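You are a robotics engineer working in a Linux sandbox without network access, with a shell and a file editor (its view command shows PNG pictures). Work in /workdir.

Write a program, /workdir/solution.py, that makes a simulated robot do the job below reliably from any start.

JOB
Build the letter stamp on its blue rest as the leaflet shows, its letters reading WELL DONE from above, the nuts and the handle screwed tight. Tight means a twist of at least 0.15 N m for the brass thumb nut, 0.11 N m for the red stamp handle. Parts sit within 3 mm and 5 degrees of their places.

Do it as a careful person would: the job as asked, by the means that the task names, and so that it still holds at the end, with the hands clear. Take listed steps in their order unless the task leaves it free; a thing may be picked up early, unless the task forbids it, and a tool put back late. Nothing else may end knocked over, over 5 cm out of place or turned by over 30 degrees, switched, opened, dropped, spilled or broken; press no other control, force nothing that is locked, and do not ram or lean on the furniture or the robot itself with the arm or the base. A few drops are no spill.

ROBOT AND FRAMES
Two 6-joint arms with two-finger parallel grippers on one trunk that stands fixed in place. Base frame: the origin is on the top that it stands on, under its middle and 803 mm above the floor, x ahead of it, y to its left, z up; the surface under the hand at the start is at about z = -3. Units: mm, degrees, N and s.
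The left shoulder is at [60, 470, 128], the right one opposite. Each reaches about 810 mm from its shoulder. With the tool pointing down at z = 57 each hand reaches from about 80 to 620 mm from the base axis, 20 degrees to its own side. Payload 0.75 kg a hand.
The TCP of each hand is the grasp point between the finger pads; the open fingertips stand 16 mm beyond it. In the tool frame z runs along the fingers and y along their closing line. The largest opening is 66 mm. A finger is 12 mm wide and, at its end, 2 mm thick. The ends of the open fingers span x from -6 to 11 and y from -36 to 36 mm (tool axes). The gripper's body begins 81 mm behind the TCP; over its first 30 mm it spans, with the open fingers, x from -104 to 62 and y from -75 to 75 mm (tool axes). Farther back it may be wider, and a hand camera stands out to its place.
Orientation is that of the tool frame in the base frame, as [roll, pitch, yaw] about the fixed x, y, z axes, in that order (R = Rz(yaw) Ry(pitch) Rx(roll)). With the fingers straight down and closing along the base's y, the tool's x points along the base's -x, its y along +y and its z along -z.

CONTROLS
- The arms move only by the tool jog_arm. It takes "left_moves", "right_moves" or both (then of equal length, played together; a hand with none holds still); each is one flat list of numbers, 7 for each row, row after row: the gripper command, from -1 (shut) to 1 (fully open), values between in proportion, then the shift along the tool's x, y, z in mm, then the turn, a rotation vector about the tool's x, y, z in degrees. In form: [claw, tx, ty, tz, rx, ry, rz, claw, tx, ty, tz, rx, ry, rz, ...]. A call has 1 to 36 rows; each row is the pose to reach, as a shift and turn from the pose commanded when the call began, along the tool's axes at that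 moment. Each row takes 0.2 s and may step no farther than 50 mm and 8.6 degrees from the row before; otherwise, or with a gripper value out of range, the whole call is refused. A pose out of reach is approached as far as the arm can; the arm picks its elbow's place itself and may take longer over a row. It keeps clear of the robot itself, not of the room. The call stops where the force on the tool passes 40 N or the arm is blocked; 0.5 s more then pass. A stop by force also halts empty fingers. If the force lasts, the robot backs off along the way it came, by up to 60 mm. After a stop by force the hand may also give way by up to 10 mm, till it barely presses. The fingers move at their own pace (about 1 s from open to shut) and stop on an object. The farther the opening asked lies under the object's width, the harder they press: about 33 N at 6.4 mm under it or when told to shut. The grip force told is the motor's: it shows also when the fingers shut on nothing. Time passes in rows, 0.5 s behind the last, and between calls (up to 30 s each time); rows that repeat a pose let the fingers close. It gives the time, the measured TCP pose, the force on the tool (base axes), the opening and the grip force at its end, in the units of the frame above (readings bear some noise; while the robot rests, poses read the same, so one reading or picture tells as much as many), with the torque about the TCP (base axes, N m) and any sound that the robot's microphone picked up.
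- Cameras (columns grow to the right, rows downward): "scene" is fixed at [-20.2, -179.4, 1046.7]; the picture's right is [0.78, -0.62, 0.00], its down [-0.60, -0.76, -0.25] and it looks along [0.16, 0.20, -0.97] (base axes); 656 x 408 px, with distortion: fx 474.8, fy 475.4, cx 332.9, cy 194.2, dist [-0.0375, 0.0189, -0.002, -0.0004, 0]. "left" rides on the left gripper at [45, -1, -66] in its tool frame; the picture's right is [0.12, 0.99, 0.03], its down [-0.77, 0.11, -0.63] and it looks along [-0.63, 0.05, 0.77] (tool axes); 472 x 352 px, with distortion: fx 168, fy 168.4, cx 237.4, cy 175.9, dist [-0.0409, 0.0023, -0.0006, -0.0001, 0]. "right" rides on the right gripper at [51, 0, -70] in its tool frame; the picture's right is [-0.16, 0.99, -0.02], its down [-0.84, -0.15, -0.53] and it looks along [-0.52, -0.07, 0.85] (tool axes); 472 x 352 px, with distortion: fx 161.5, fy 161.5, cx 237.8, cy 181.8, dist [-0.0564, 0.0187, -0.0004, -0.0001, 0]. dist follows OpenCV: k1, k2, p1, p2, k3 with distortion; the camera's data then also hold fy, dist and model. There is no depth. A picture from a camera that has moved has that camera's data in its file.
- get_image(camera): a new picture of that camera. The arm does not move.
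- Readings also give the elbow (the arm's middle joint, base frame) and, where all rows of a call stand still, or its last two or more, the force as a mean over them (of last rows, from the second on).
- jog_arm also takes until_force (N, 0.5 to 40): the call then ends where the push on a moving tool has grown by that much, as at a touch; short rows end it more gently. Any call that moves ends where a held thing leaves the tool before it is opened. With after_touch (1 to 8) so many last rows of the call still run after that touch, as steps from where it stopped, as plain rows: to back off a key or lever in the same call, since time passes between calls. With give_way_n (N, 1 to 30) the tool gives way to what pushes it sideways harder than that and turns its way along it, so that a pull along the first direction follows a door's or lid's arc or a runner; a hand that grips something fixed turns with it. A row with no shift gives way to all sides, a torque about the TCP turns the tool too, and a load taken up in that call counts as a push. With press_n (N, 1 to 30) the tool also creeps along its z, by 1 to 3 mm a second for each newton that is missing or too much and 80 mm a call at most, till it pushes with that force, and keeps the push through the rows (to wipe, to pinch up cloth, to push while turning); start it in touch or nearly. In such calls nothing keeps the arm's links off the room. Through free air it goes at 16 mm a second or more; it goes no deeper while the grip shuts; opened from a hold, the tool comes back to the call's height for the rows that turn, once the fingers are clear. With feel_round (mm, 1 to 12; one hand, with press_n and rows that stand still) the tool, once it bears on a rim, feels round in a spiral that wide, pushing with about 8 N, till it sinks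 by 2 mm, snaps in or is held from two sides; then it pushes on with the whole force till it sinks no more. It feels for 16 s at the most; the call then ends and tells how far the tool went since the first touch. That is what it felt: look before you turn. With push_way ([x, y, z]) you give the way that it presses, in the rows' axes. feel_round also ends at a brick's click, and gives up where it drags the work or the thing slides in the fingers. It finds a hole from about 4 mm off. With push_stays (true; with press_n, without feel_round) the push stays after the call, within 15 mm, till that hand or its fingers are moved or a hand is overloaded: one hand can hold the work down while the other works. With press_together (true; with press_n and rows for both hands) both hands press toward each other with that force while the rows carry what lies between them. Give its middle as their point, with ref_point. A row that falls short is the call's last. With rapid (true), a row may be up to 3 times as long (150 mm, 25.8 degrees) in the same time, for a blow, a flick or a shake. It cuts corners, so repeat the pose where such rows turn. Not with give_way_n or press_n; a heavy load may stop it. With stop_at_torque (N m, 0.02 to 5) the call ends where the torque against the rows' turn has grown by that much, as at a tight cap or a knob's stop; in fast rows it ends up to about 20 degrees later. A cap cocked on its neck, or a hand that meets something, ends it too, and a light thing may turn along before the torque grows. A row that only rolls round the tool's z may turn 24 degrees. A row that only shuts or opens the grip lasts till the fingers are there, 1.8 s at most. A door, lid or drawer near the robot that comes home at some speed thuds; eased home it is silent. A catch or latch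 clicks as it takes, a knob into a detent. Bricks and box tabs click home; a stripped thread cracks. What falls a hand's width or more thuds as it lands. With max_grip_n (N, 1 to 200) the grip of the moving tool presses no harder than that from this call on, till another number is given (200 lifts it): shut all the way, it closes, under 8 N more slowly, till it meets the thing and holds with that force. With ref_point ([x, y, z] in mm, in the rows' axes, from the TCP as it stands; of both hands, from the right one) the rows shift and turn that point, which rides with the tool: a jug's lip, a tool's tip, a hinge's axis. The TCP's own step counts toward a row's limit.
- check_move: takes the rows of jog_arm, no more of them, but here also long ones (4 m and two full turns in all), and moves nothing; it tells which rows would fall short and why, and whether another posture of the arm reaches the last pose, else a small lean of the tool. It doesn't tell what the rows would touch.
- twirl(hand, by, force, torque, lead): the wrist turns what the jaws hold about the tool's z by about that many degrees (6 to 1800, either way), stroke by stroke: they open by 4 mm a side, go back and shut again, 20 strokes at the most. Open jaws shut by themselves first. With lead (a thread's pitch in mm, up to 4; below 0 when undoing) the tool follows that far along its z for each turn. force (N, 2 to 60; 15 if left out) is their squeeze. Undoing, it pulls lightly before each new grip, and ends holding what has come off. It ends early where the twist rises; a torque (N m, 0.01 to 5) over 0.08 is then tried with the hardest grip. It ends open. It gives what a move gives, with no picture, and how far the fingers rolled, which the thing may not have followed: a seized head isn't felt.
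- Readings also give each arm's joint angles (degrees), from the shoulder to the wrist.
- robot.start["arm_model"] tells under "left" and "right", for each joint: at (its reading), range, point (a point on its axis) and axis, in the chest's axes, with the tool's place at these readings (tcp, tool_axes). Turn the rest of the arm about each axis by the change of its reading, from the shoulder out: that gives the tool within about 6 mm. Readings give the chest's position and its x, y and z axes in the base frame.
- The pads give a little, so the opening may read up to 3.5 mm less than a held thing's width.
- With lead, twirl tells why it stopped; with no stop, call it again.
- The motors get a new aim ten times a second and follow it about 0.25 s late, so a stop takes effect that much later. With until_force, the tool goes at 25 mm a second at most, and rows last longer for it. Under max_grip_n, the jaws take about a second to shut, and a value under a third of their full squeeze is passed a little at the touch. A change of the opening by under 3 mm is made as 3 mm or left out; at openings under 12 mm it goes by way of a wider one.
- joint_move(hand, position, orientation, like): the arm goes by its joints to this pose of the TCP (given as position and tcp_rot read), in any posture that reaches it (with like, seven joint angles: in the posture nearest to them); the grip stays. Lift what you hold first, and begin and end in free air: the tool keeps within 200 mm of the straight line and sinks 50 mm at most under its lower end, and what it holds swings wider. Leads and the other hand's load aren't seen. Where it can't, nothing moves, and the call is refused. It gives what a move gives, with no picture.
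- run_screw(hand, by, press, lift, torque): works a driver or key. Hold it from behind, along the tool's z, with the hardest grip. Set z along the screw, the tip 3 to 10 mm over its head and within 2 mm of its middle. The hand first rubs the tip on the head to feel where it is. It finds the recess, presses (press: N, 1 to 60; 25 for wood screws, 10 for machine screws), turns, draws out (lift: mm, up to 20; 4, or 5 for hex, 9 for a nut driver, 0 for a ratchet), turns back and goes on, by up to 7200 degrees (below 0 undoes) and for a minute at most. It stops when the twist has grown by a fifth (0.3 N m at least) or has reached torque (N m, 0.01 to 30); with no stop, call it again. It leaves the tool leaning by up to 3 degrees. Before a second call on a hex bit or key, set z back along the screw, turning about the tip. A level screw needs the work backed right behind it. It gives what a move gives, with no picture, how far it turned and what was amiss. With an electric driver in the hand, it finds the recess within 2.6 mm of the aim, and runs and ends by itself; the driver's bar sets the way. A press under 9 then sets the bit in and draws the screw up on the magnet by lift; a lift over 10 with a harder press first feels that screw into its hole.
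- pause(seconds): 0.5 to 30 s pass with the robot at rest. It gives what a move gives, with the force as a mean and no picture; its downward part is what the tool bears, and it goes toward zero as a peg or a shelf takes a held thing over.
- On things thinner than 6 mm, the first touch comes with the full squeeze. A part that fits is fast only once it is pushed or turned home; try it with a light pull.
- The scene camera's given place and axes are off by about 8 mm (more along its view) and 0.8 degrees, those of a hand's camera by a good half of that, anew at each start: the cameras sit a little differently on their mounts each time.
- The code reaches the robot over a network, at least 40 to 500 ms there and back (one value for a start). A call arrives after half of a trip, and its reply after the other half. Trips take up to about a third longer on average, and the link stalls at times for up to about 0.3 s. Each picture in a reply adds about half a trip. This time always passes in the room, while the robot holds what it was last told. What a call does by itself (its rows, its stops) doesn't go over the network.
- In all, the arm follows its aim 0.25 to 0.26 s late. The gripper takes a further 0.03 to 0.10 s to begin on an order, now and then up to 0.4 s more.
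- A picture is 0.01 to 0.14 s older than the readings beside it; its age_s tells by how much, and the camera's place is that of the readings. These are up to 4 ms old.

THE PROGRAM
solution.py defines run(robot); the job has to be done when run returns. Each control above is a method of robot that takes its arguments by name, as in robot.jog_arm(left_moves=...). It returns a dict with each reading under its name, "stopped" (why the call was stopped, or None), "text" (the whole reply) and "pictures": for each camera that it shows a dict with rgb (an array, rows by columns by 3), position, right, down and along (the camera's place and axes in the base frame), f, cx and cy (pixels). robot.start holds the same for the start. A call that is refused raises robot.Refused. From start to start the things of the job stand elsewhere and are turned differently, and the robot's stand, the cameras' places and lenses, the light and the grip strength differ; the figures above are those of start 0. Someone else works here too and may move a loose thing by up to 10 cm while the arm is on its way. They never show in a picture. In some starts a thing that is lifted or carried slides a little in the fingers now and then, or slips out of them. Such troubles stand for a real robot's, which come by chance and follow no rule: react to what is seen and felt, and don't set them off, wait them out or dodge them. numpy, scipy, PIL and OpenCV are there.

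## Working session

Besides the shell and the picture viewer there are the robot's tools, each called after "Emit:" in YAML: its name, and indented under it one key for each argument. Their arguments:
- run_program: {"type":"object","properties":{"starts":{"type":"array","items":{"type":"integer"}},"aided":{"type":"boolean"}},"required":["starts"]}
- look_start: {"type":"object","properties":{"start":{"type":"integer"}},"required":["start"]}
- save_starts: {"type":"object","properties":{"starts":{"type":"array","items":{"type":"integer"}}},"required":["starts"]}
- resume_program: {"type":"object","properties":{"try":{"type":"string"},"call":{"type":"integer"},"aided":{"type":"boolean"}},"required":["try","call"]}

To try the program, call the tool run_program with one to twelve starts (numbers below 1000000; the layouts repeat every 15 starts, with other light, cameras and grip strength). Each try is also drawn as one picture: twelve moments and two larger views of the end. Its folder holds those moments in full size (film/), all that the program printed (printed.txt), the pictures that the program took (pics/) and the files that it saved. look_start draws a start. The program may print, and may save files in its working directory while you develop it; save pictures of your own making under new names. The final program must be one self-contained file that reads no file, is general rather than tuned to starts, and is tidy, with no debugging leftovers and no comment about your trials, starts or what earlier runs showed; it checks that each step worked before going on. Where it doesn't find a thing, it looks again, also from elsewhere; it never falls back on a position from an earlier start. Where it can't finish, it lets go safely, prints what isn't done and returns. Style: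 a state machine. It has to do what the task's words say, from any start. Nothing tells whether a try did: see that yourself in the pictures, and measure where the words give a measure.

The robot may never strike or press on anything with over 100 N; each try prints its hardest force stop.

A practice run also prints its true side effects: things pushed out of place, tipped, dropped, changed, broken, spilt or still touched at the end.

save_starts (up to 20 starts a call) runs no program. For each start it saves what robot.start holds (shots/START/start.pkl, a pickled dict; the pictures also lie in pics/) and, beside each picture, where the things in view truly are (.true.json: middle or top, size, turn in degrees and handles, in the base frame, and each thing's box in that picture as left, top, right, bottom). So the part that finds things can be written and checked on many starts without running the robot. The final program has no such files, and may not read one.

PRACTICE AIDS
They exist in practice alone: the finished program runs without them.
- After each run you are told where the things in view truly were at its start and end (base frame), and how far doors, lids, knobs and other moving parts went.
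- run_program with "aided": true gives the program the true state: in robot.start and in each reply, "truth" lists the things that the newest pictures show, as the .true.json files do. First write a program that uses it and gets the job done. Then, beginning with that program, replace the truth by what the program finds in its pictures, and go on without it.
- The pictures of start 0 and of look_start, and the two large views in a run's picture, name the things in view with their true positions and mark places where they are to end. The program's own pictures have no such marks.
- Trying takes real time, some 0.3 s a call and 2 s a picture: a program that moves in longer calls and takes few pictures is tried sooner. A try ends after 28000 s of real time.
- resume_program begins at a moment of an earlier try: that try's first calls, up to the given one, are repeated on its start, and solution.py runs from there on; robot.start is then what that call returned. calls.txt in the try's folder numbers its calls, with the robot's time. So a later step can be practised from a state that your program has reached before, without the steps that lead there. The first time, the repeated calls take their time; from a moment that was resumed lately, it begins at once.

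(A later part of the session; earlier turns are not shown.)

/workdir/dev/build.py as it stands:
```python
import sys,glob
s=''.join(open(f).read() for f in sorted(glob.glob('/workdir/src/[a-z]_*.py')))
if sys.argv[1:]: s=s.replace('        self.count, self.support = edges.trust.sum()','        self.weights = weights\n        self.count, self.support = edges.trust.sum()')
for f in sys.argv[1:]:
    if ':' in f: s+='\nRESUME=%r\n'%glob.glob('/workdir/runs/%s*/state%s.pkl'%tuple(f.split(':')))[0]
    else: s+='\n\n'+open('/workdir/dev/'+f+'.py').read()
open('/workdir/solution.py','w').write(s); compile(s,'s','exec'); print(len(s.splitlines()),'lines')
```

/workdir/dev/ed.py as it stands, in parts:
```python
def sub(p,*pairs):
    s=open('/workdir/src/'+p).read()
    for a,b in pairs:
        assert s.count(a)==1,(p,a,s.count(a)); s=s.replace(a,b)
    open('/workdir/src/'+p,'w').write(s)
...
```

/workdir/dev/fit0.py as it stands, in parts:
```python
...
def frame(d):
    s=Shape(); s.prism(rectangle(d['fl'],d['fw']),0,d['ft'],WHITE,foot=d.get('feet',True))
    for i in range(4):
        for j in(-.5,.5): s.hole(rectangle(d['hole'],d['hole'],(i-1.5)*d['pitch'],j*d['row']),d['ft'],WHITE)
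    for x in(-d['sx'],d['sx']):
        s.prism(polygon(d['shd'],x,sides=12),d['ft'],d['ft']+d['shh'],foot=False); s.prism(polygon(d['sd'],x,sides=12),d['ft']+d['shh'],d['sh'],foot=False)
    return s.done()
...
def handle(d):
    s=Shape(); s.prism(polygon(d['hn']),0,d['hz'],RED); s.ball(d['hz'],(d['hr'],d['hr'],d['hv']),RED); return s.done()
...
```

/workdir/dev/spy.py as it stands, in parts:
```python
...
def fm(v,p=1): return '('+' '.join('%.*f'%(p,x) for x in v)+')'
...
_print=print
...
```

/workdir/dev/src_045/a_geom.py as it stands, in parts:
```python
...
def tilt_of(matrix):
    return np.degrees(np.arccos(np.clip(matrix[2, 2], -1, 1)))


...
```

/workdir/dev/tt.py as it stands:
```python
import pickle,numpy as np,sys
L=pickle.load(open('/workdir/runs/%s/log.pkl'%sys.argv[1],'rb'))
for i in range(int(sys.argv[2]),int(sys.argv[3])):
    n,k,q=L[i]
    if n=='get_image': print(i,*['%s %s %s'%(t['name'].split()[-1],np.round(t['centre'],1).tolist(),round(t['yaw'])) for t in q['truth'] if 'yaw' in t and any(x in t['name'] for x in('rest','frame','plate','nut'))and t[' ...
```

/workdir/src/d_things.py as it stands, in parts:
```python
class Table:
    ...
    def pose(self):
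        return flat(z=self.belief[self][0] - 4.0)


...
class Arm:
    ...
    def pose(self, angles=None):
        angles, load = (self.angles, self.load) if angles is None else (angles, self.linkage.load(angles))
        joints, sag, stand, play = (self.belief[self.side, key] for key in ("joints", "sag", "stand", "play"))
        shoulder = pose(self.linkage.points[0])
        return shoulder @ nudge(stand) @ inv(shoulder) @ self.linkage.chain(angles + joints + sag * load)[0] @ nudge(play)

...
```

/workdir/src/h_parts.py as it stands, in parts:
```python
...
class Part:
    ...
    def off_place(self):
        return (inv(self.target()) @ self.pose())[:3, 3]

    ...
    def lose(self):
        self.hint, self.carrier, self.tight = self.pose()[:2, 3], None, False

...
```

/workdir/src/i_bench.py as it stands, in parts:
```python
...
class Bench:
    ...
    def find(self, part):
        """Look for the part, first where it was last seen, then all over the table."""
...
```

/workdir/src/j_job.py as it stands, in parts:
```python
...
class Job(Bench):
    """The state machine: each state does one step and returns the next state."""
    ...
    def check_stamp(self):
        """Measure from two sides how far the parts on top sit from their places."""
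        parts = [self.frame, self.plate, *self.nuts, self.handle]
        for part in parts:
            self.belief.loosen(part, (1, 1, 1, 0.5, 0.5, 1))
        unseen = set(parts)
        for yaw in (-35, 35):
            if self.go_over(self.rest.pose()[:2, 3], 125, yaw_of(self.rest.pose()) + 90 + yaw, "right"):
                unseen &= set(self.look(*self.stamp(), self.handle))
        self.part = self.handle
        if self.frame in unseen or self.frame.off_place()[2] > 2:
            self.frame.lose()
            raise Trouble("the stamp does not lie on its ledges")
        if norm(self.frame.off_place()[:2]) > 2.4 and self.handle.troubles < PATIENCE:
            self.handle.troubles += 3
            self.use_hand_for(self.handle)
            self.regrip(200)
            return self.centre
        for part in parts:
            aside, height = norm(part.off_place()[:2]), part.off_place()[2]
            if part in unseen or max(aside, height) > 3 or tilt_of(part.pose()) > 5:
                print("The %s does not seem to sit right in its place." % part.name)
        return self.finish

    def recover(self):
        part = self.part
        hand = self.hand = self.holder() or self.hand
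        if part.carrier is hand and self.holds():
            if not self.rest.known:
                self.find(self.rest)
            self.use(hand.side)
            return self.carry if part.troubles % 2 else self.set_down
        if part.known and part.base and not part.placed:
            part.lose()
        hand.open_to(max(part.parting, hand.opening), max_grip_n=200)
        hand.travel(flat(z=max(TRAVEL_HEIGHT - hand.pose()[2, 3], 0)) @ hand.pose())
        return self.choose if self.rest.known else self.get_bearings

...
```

```bash
cd /workdir && grep -v "^  go\|^  claw" runs/049_start65/say.txt | cut -c1-230 | sed -n 1,125p; python dev/tt.py 049_start65 618 722 | cut -c1-150
```

```text
 look 598 off (0.2 -0.0 -0.1)
TIGHTEN nut t=1204 s=1.041
 look 602 re:117/0.67/1.4 st:79/0.73/2.7 nu:68/0.75/3.0 pl:72/0.72/2.1 off (0.0 -0.5 0.3) fz (0.1 -0.0 -0.1)
  twist 605 6 j7 -150.3 M 0.33 lag 2.3 w 22.2 F (1 -1 -0) (-0.5 -1.6 20.0)
RELEASE nut t=1222 s=1.041
 look 608 re:172/0.55/0.9 re:173/0.55/1.0 st:74/0.82/2.6 nu:65/0.79/1.3 pl:79/0.81/1.4 off (0.2 0.0 -0.2) fz (0.1 -0.0 -0.1)
 look 619 off (0.2 0.0 -0.2)
TIGHTEN nut t=1252 s=1.041
 look 623 re:120/0.65/1.1 st:152/0.41/4.6 st:158/0.49/5.7 nu:69/0.77/2.6 pl:115/0.61/2.5 off (0.2 0.2 0.3) fz (0.4 -0.0 0.0)
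  twist 628 6 j7 -145.0 M 0.30 lag 2.4 w 22.0 F (-0 1 -0) (-0.1 -0.8 21.8)
RELEASE nut t=1273 s=1.041
 look 631 re:201/0.62/0.9 st:74/0.73/4.9 st:76/0.74/7.3 nu:57/0.78/2.8 MISSING ['frame'] off (0.1 -0.0 0.6) fz (0.1 -0.0 0.0)
SNAP 631
GRASP handle t=1277 s=1.041
  grip yaw 105 lean 0 cramped 0
 look 634 ha:57/0.83/3.3
 look 636 ha:60/0.71/2.7
CARRY handle t=1293 s=1.041
  is_fast False
 look 640 ha:52/0.53/1.8 ha:54/0.52/0.4 re:122/0.57/1.0 re:123/0.57/0.6 st:63/0.65/6.3 st:61/0.53/5.3 nu:46/0.80/2.0 MISSING ['frame'] hand (-3.0 0.0 -42.2) 0.1 off (0.5 -0.1 43.3) fz (0.1 -0.0 0.0)
SEAT handle t=1303 s=1.041
 look 642 ha:53/0.52/1.3 ha:56/0.47/1.0 re:58/0.56/1.1 re:59/0.55/0.6 st:80/0.41/5.5 st:78/0.36/4.1 nu:52/0.77/2.7 MISSING ['frame'] hand (-3.0 0.0 -42.1) 0.1 off (-0.2 1.0 14.6) fz (0.1 -0.0 0.0)
 look 647 ha:48/0.53/0.8 ha:47/0.54/0.8 re:51/0.59/1.2 re:53/0.57/0.7 st:75/0.43/5.1 st:60/0.36/4.6 nu:52/0.75/2.4 MISSING ['frame'] hand (-2.9 0.0 -42.1) 0.1 off (-0.7 0.7 10.0) fz (0.1 -0.0 0.0)
  twist 649 318 j7 167.7 M 0.02 lag 0.0 w 31.5 F (1 4 1) (0.8 -3.3 52.2)
 look 650 ha:50/0.52/1.9 ha:54/0.50/1.4 re:85/0.57/2.1 re:85/0.56/1.7 st:66/0.67/5.9 st:65/0.67/5.7 nu:26/0.75/4.3 nu:25/0.77/4.1 nu:65/0.35/2.5m0.3 nu:66/0.38/2.9m0.3 pl:61/0.67/3.0 MISSING ['nut'] hand (-3.0 -0.0 -42.2) 0.1 off 
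 look 651 hand (-3.0 -0.0 -42.2) 0.1 off (-0.1 6.1 9.2)
 look 653 hand (-3.0 -0.0 -42.2) 0.1 off (-4.2 9.8 11.0)
  tug n 884 free 0.25 fast 0.43
  is_fast False
  twist 656 -317 j7 -149.7 M 0.00 lag -0.5 w 31.5 F (1 2 -0) (10.6 -1.8 60.4)
 look 658 ha:46/0.58/1.2 ha:47/0.56/0.4 re:80/0.54/0.8 re:79/0.55/0.3 st:53/0.52/3.4 st:61/0.45/4.3 nu:48/0.76/2.1 nu:18/0.65/1.9 pl:67/0.54/1.8 hand (-3.0 -0.0 -42.1) 0.2 off (-1.9 0.7 14.9) fz (0.5 -0.1 -0.1)
 look 663 ha:44/0.56/1.6 ha:56/0.45/1.6 re:61/0.56/0.5 re:60/0.56/0.2 st:51/0.36/2.0 st:77/0.46/4.4 nu:47/0.71/3.9 nu:41/0.75/4.1 pl:64/0.44/1.6 hand (-3.1 -0.0 -42.1) 0.3 off (-0.6 -0.5 5.5) fz (-0.0 -0.1 0.0)
   # 665 {'stopped': 'stopped in row 5 (right hand): the torque grew by the amount asked; the commande'}
  twist 665 315 j7 43.5 M 0.00 lag -0.0 w 31.5 F (0 1 1) (6.6 2.1 48.3)
 look 666 ha:51/0.32/2.0 ha:60/0.45/1.9 re:128/0.63/3.8 re:132/0.63/3.4 st:100/0.73/5.4 st:43/0.47/3.9 nu:45/0.29/1.9m0.4 nu:45/0.27/2.0m0.3 pl:67/0.55/2.5 MISSING ['nut'] hand (-2.4 -0.3 -43.2) 1.4 off (-1.5 7.0 5.0) fz (-0.1 0.1
 look 667 hand (-2.4 -0.3 -43.2) 1.4 off (-1.5 7.0 5.0)
 look 669 hand (-2.4 -0.3 -43.2) 1.4 off (-3.5 8.1 4.6)
  tug n 1005 free 0.44 fast 0.17
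 look 671 ha:61/0.47/1.1 ha:62/0.52/2.7 re:152/0.54/0.5 re:152/0.54/1.0 st:103/0.73/4.8 st:98/0.73/5.6 nu:49/0.27/1.3m0.4 nu:50/0.26/1.3m0.4 pl:65/0.56/1.4 MISSING ['nut'] hand (-2.8 -0.3 -43.1) 2.1 off (0.7 6.4 5.5) fz (0.1 0.2 -
  is_fast True
SCREW handle t=1359 s=1.041
  twist 675 -194 j7 -149.8 M 0.04 lag -0.3 w 46.4 F (0 2 -1) (-0.5 -1.3 41.7)
 look 676 re:40/0.53/0.8 re:34/0.54/0.2 st:56/0.58/1.6 st:90/0.44/2.1 nu:49/0.70/3.7 nu:49/0.70/4.0 nu:44/0.33/1.9m0.4 nu:44/0.38/1.7m0.5 ha:63/0.57/3.6 ha:63/0.56/3.6 pl:61/0.63/1.3 MISSING ['nut'] off (-0.1 0.6 3.3) fz (0.1 0.0 
  twist 681 318 j7 167.5 M 0.02 lag 0.3 w 31.7 F (2 4 1) (0.9 -2.9 42.6)
SCREW handle t=1384 s=1.041
  twist 684 -318 j7 -150.3 M 0.00 lag -0.5 w 45.5 F (0 2 1) (0.3 -3.1 42.6)
 look 685 re:35/0.62/0.4 st:49/0.66/3.6 st:58/0.58/5.0 nu:45/0.76/2.4 nu:46/0.44/4.4m0.3 nu:46/0.44/4.4m0.3 ha:62/0.56/2.3 ha:62/0.56/2.3 pl:57/0.63/2.2 MISSING ['nut'] off (-0.2 0.5 2.4) fz (0.2 -0.1 -0.0)
  twist 689 317 j7 167.3 M 0.05 lag 0.5 w 31.7 F (2 4 0) (2.2 -1.8 42.5)
SCREW handle t=1400 s=1.041
  twist 693 -327 j7 -159.8 M 0.00 lag -0.4 w 45.8 F (-0 0 1) (0.8 -1.9 42.6)
 look 694 re:30/0.62/0.9 st:83/0.64/5.9 st:62/0.61/5.9 nu:26/0.64/6.3m0.5 nu:30/0.52/5.0m0.5 nu:63/0.40/5.4m0.4 nu:61/0.41/5.4m0.4 ha:57/0.64/4.8 ha:57/0.63/4.8 pl:59/0.54/3.7 MISSING ['nut', 'nut'] off (0.6 0.3 1.8) fz (0.4 -0.2 
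   # 698 {'stopped': 'stopped in row 15 (right hand): the torque grew by the amount asked; the command'}
  twist 698 327 j7 107.4 M -0.07 lag -0.1 w 31.7 F (1 2 1) (1.2 -0.7 42.8)
TIGHTEN handle t=1422 s=1.041
  twist 701 -267 j7 -159.9 M 0.02 lag 0.1 w 45.5 F (-1 -2 -0) (-0.0 -2.3 43.1)
 look 702 re:40/0.46/1.2 re:40/0.28/0.8 st:61/0.65/3.5 nu:32/0.76/3.0 nu:58/0.43/4.1m0.4 nu:58/0.40/4.0m0.4 ha:58/0.68/2.5 pl:62/0.63/3.0 MISSING ['nut'] off (-0.3 0.2 0.7) fz (0.5 -0.2 -0.0)
  twist 707 2 j7 -158.4 M 0.06 lag 0.4 w 31.5 F (-0 2 -0) (-2.6 -1.1 41.4)
  twist 708 2 j7 -157.1 M 0.21 lag 1.1 w 31.5 F (1 2 1) (-2.9 -0.9 41.4)
  twist 709 2 j7 -155.3 M 0.21 lag 1.4 w 31.5 F (-0 3 1) (-3.0 -0.7 41.5)
  twist 710 2 j7 -153.0 M 0.19 lag 1.2 w 31.5 F (1 1 0) (-3.1 -0.6 41.5)
  twist 711 2 j7 -152.0 M 0.35 lag 2.2 w 31.5 F (1 1 2) (-3.1 -0.6 41.5)
CENTRE handle t=1441 s=1.041
 look 712 re:38/0.67/1.9 st:71/0.45/5.1 st:71/0.45/5.0 nu:35/0.77/3.5 nu:41/0.75/2.8 nu:27/0.50/2.5m0.4 nu:17/0.43/2.5m0.3 pl:58/0.44/2.4 off (-0.3 0.2 0.7) fz (-0.0 -0.0 -0.0)
 look 714 re:44/0.51/0.6 re:49/0.49/0.3 st:73/0.39/4.2 st:73/0.39/4.2 nu:35/0.75/2.6 MISSING ['frame'] off (-0.3 0.2 0.7) fz (0.0 0.0 -0.0)
RELEASE handle t=1443 s=1.041
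 look 717 re:144/0.44/1.2 re:138/0.45/1.4 st:104/0.65/7.2 st:104/0.58/6.6 nu:46/0.80/1.7 nu:48/0.29/3.0m0.4 nu:51/0.26/2.9m0.4 ha:60/0.78/6.5 ha:57/0.79/6.9 MISSING ['frame', 'nut', 'handle'] off (0.0 0.0 0.0) fz (0.0 0.0 -0.0)
 look 728 off (0.0 0.0 0.0)
CHECK_STAMP handle t=1473 s=1.041
 look 730 off (0.0 0.0 0.0)
 look 731 re:181/0.61/2.1 re:177/0.60/0.8 st:106/0.85/3.2 nu:65/0.79/1.5 nu:47/0.74/2.7 ha:55/0.75/3.2 pl:111/0.85/2.8 off (0.5 -3.1 -1.6) fz (1.8 1.4 -0.3)
 look 733 off (0.5 -3.1 -1.6)
 look 734 re:175/0.60/2.9 re:176/0.60/2.5 st:139/0.79/1.9 nu:23/0.72/2.0 nu:54/0.75/3.1 ha:60/0.81/2.2 pl:99/0.80/2.1 off (0.3 -2.9 -1.8) fz (2.4 1.7 -0.3)
!! handle: the stamp does not lie on its ledges
RECOVER handle t=1486 s=1.041
SNAP 736
FIND frame
 look 738 | guess 0.35@156,-50 0.32@154,-64 0.25@150,-80 | guess 0.35@156,-50 0.32@154,-64 0.25@150,-80
 look 740 | guess 0.36@156,-52 0.28@154,-68 | guess 0.36@156,-52 0.28@154,-68 st:128/0.73/2.3
 look 742 off (-0.8 1.2 2.4)
 look 743 st:82/0.85/0.7 pl:82/0.85/0.8 off (-0.8 1.2 2.4) fz (7.0 5.8 -0.0)
FOUND frame (156.3 -56.9 15.5) -101 tilt 6
 look 744 re:126/0.66/3.1 st:82/0.86/0.5 pl:82/0.86/0.5 off (-0.6 1.1 2.0) fz (6.7 5.8 -0.1)
GRASP frame t=1498 s=1.041
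  grip yaw 180 lean 0 cramped 0
 look 746 st:81/0.61/1.4 st:81/0.60/1.2 pl:81/0.56/1.3 off (-0.6 1.1 2.2) fz (6.9 5.9 -0.0)
 look 749 st:50/0.81/1.5 pl:49/0.80/1.9 off (-0.5 1.1 2.3) fz (7.1 6.0 -0.1)
CARRY frame t=1513 s=1.041
 look 753 st:49/0.79/1.9 re:53/0.78/3.4 pl:50/0.79/3.0 hand (0.4 0.3 -16.0) 0.4 fz (-0.0 0.1 -0.3)
SEAT frame t=1523 s=1.041
 look 756 st:49/0.69/1.4 pl:49/0.69/1.6 hand (0.4 0.3 -16.1) 0.3 off (0.6 -0.8 12.7) fz (-0.1 0.2 -0.2)
 look 759 st:49/0.70/1.2 re:27/0.50/2.3 re:27/0.50/0.2 pl:49/0.69/0.5 hand (0.4 0.3 -16.1) 0.3 off (0.2 0.7 1.6) fz (-0.1 0.2 -0.2)
PUSH_HOME frame t=1529 s=1.041
 look 761 st:49/0.67/1.1 re:26/0.47/2.2 re:26/0.48/0.2 pl:49/0.67/0.5 hand (0.4 0.4 -16.1) 0.3 off (-0.1 0.4 0.2) fz (-0.1 0.2 -0.2)
RELEASE frame t=1532 s=1.041
 look 764 re:118/0.70/2.0 st:94/0.77/1.5 nu:62/0.57/1.9m0.5 nu:66/0.58/1.6m0.5 nu:18/0.65/4.7 pl:94/0.77/2.2 off (-0.4 -0.3 0.0) fz (0.0 0.0 -0.1)
 look 774 off (-0.4 -0.3 0.0)
CHECK_STAMP frame t=1556 s=1.041
 look 776 off (-0.4 -0.3 0.0)
 look 777 re:162/0.42/1.7 re:165/0.42/1.0 st:97/0.52/3.8 st:148/0.36/2.7 nu:66/0.24/2.1m0.2 nu:64/0.25/3.0m0.2 nu:53/0.23/2.5m0.4 nu:46/0.18/2.9m0.3 ha:58/0.08/1.8 ha:58/0.12/1.8 pl:112/0.54/3.7 MISSING ['nut', 'nut', 'handle'] of
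 look 779 off (-2.6 2.7 -1.5)
 look 780 re:126/0.14/2.3 re:129/0.13/0.9 st:148/0.31/4.7 st:101/0.39/3.5 nu:32/0.26/2.7m0.1 nu:26/0.18/2.4 nu:72/0.23/2.4m0.2 nu:63/0.19/1.4m0.3 ha:60/0.08/1.4 ha:58/0.04/1.2 MISSING ['rest', 'frame', 'nut', 'nut', 'handle'] off 
 look 784 re:137/0.41/1.4 re:135/0.41/1.2 st:58/0.27/2.2 st:52/0.27/4.1 nu:54/0.22/3.4m0.2 nu:48/0.26/4.1m0.2 nu:45/0.38/2.2m0.5 nu:46/0.26/3.3m0.2 ha:58/0.19/3.4 ha:57/0.18/3.5 MISSING ['frame', 'nut', 'nut', 'handle'] off (0.0 0
!! handle: the frame is not in its place
RECOVER handle t=1582 s=1.041
SNAP 786
FIND frame
 look 789 | guess 0.36@143,-53 0.30@141,-69 0.21@139,-109 | guess 0.36@143,-53 0.30@141,-69 0.21@139,-109
 look 791 | guess 0.34@145,-53 0.29@139,-67 | guess 0.34@145,-53 0.29@139,-67 st:129/0.52/3.5 st:187/0.58/3.2
 look 793 off (5.0 -13.6 9.5)
 look 794 st:76/0.74/3.4 pl:76/0.74/2.0 off (4.0 -13.2 8.5) fz (13.2 1.3 -5.2)
FOUND frame (141.4 -59.3 21.9) -99 tilt 5
 look 795 re:179/0.59/2.6 re:179/0.60/2.2 st:77/0.75/2.7 pl:78/0.74/0.8 off (3.5 -12.4 7.8) fz (12.6 1.5 -5.3)
GRASP frame t=1605 s=1.041
  grip yaw 180 lean 0 cramped 0
 look 797 st:81/0.51/2.4 st:79/0.59/5.4 pl:77/0.58/6.5 off (5.8 -10.7 8.3) fz (13.1 1.0 -4.7)
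 look 800 st:58/0.52/2.9 st:57/0.52/0.6 pl:58/0.49/3.3 off (5.7 -10.5 8.3) fz (13.2 0.9 -4.6)
CARRY frame t=1619 s=1.041
 look 804 st:58/0.49/2.8 st:58/0.65/2.0 re:126/0.49/5.2 re:124/0.43/4.5 pl:49/0.72/3.3 hand (0.2 0.4 -18.6) 4.4 fz (-1.9 0.3 4.4)
SEAT frame t=1629 s=1.041
 look 807 st:47/0.77/1.8 pl:48/0.76/1.0 hand (0.2 0.4 -18.8) 4.4 off (0.3 0.6 12.4) fz (-2.1 0.3 4.4)
 look 810 st:47/0.73/1.4 re:34/0.83/2.8 pl:48/0.71/0.9 hand (0.3 0.5 -18.9) 4.5 off (0.9 -0.6 1.8) fz (-2.2 0.3 4.5)
PUSH_HOME frame t=1636 s=1.041
 look 812 st:47/0.72/1.3 re:32/0.86/0.6 pl:48/0.69/1.4 hand (0.5 0.5 -19.0) 4.3 off (0.4 -0.5 1.5) fz (-2.3 0.3 4.3)
RELEASE frame t=1638 s=1.041
619 rest [156.0, -56.0, 8.0] -100 frame [153.0, -59.0, 36.0] 78 plate [153.0, -58.0, 46.0] 78 nut [141.0, -117.0, 56.0] 40 nut [166.0, 0.0, 51.0] 85
623 rest [156.0, -56.0, 8.0] -100 frame [153.0, -59.0, 36.0] 78 plate [153.0, -58.0, 46.0] 78 nut [141.0, -117.0, 56.0] 40 nut [166.0, 0.0, 51.0] 85
631 rest [156.0, -56.0, 8.0] -100 frame [151.0, -60.0, 36.0] 76 plate [151.0, -58.0, 47.0] 76 nut [137.0, -117.0, 56.0] 38 nut [166.0, -1.0, 51.0] 83
634 rest [156.0, -56.0, 8.0] -100 frame [151.0, -60.0, 36.0] 76 plate [151.0, -58.0, 47.0] 76 nut [137.0, -117.0, 56.0] 38 nut [166.0, -1.0, 51.0] 83
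636 rest [156.0, -56.0, 8.0] -100 frame [151.0, -60.0, 36.0] 76 plate [151.0, -58.0, 47.0] 76 nut [137.0, -117.0, 56.0] 38
640 rest [156.0, -56.0, 8.0] -100 frame [151.0, -60.0, 36.0] 76 plate [151.0, -58.0, 47.0] 76 nut [137.0, -117.0, 56.0] 38 nut [166.0, -1.0, 51.0] 83
642 rest [156.0, -56.0, 8.0] -100 frame [151.0, -60.0, 36.0] 76 plate [151.0, -58.0, 47.0] 76 nut [137.0, -117.0, 56.0] 38 nut [166.0, -1.0, 51.0] 83
647 rest [156.0, -56.0, 8.0] -100 frame [151.0, -60.0, 36.0] 76 plate [151.0, -58.0, 46.0] 76 nut [137.0, -117.0, 56.0] 38 nut [166.0, -1.0, 50.0] 83
650 rest [156.0, -56.0, 8.0] -100 frame [151.0, -59.0, 36.0] 76 plate [151.0, -57.0, 46.0] 76 nut [137.0, -116.0, 57.0] 38 nut [166.0, 0.0, 50.0] 83
651 rest [156.0, -56.0, 8.0] -100 frame [151.0, -59.0, 36.0] 76 plate [151.0, -57.0, 46.0] 76 nut [137.0, -116.0, 57.0] 38 nut [166.0, 0.0, 50.0] 83
653 rest [156.0, -56.0, 8.0] -100 frame [151.0, -59.0, 36.0] 76 plate [151.0, -57.0, 46.0] 76 nut [137.0, -116.0, 57.0] 38 nut [166.0, 0.0, 50.0] 83
658 rest [156.0, -56.0, 8.0] -100 frame [151.0, -59.0, 36.0] 76 plate [151.0, -57.0, 46.0] 76 nut [137.0, -116.0, 57.0] 38 nut [166.0, 0.0, 50.0] 83
663 rest [156.0, -56.0, 8.0] -100 frame [152.0, -60.0, 36.0] 76 plate [151.0, -58.0, 47.0] 76 nut [138.0, -117.0, 57.0] 38 nut [166.0, -1.0, 51.0] 83
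666 rest [156.0, -56.0, 8.0] -100 frame [153.0, -59.0, 38.0] 77 plate [153.0, -57.0, 49.0] 77 nut [141.0, -117.0, 59.0] 39
667 rest [156.0, -56.0, 8.0] -100 frame [153.0, -59.0, 38.0] 77 plate [153.0, -57.0, 49.0] 77 nut [141.0, -117.0, 59.0] 39
669 rest [156.0, -56.0, 8.0] -100 frame [154.0, -57.0, 38.0] 77 plate [155.0, -56.0, 49.0] 77 nut [143.0, -115.0, 59.0] 39
671 rest [156.0, -56.0, 8.0] -100 frame [154.0, -59.0, 39.0] 77 plate [154.0, -58.0, 49.0] 77 nut [143.0, -117.0, 59.0] 39
676 rest [156.0, -56.0, 8.0] -100 frame [154.0, -60.0, 36.0] 79 plate [154.0, -59.0, 46.0] 79 nut [143.0, -119.0, 56.0] 41 nut [166.0, -1.0, 51.0] 86
685 rest [156.0, -56.0, 8.0] -100 frame [153.0, -60.0, 36.0] 78 plate [153.0, -59.0, 46.0] 78 nut [141.0, -118.0, 56.0] 40 nut [166.0, -1.0, 51.0] 85
694 rest [156.0, -56.0, 8.0] -100 frame [153.0, -61.0, 36.0] 78 plate [152.0, -59.0, 46.0] 78 nut [140.0, -119.0, 56.0] 40 nut [166.0, -2.0, 51.0] 85
702 rest [156.0, -56.0, 8.0] -100 frame [153.0, -59.0, 36.0] 78 plate [153.0, -58.0, 46.0] 78 nut [141.0, -117.0, 56.0] 40 nut [166.0, 0.0, 51.0] 85
712 rest [156.0, -56.0, 8.0] -100 frame [151.0, -58.0, 36.0] 76 plate [151.0, -57.0, 46.0] 76 nut [137.0, -116.0, 57.0] 38 nut [166.0, 1.0, 50.0] 83
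714 rest [156.0, -56.0, 8.0] -100 frame [151.0, -58.0, 36.0] 76 plate [151.0, -57.0, 46.0] 76 nut [138.0, -116.0, 57.0] 39 nut [166.0, 1.0, 50.0] 84
717 rest [156.0, -56.0, 8.0] -100 frame [151.0, -58.0, 36.0] 77 plate [151.0, -57.0, 46.0] 76 nut [138.0, -116.0, 57.0] 39 nut [166.0, 1.0, 50.0] 84
```

```bash
cd /workdir && python - <<'E'
exec(open('/workdir/dev/ed.py').read())
sub('j_job.py',
('''        if self.frame in unseen or self''','''        if unseen & {self.frame, self.handle} or self'''),
('''        if part.known and part.base and not part.placed:
            part.lose()
''','''        if part.known and part.base and not part.placed:
            part.lose()
        elif part.known and part.torque:  # Slipping off a part on its thread can throw the stamp off its ledges.
            self.frame.lose()
'''))
E
cat > dev/xk.py <<'E'
# find the covered frame anew, twice
KN=[0]
_ch=Job.choose
def choose(j):
    if j.frame.placed and (j.nuts[0].done and KN[0]<1 or j.handle.done and KN[0]<2):
        KN[0]+=1; j.frame.lose(); j.find(j.frame); _print(len(LOG)-1,'refound',fm(j.frame.off_place()),'%.1f'%tilt_of(j.frame.pose()))
    return _ch(j)
Job.choose=choose
E
python dev/build.py spy stop2 xk
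```

```text
2040 lines
```

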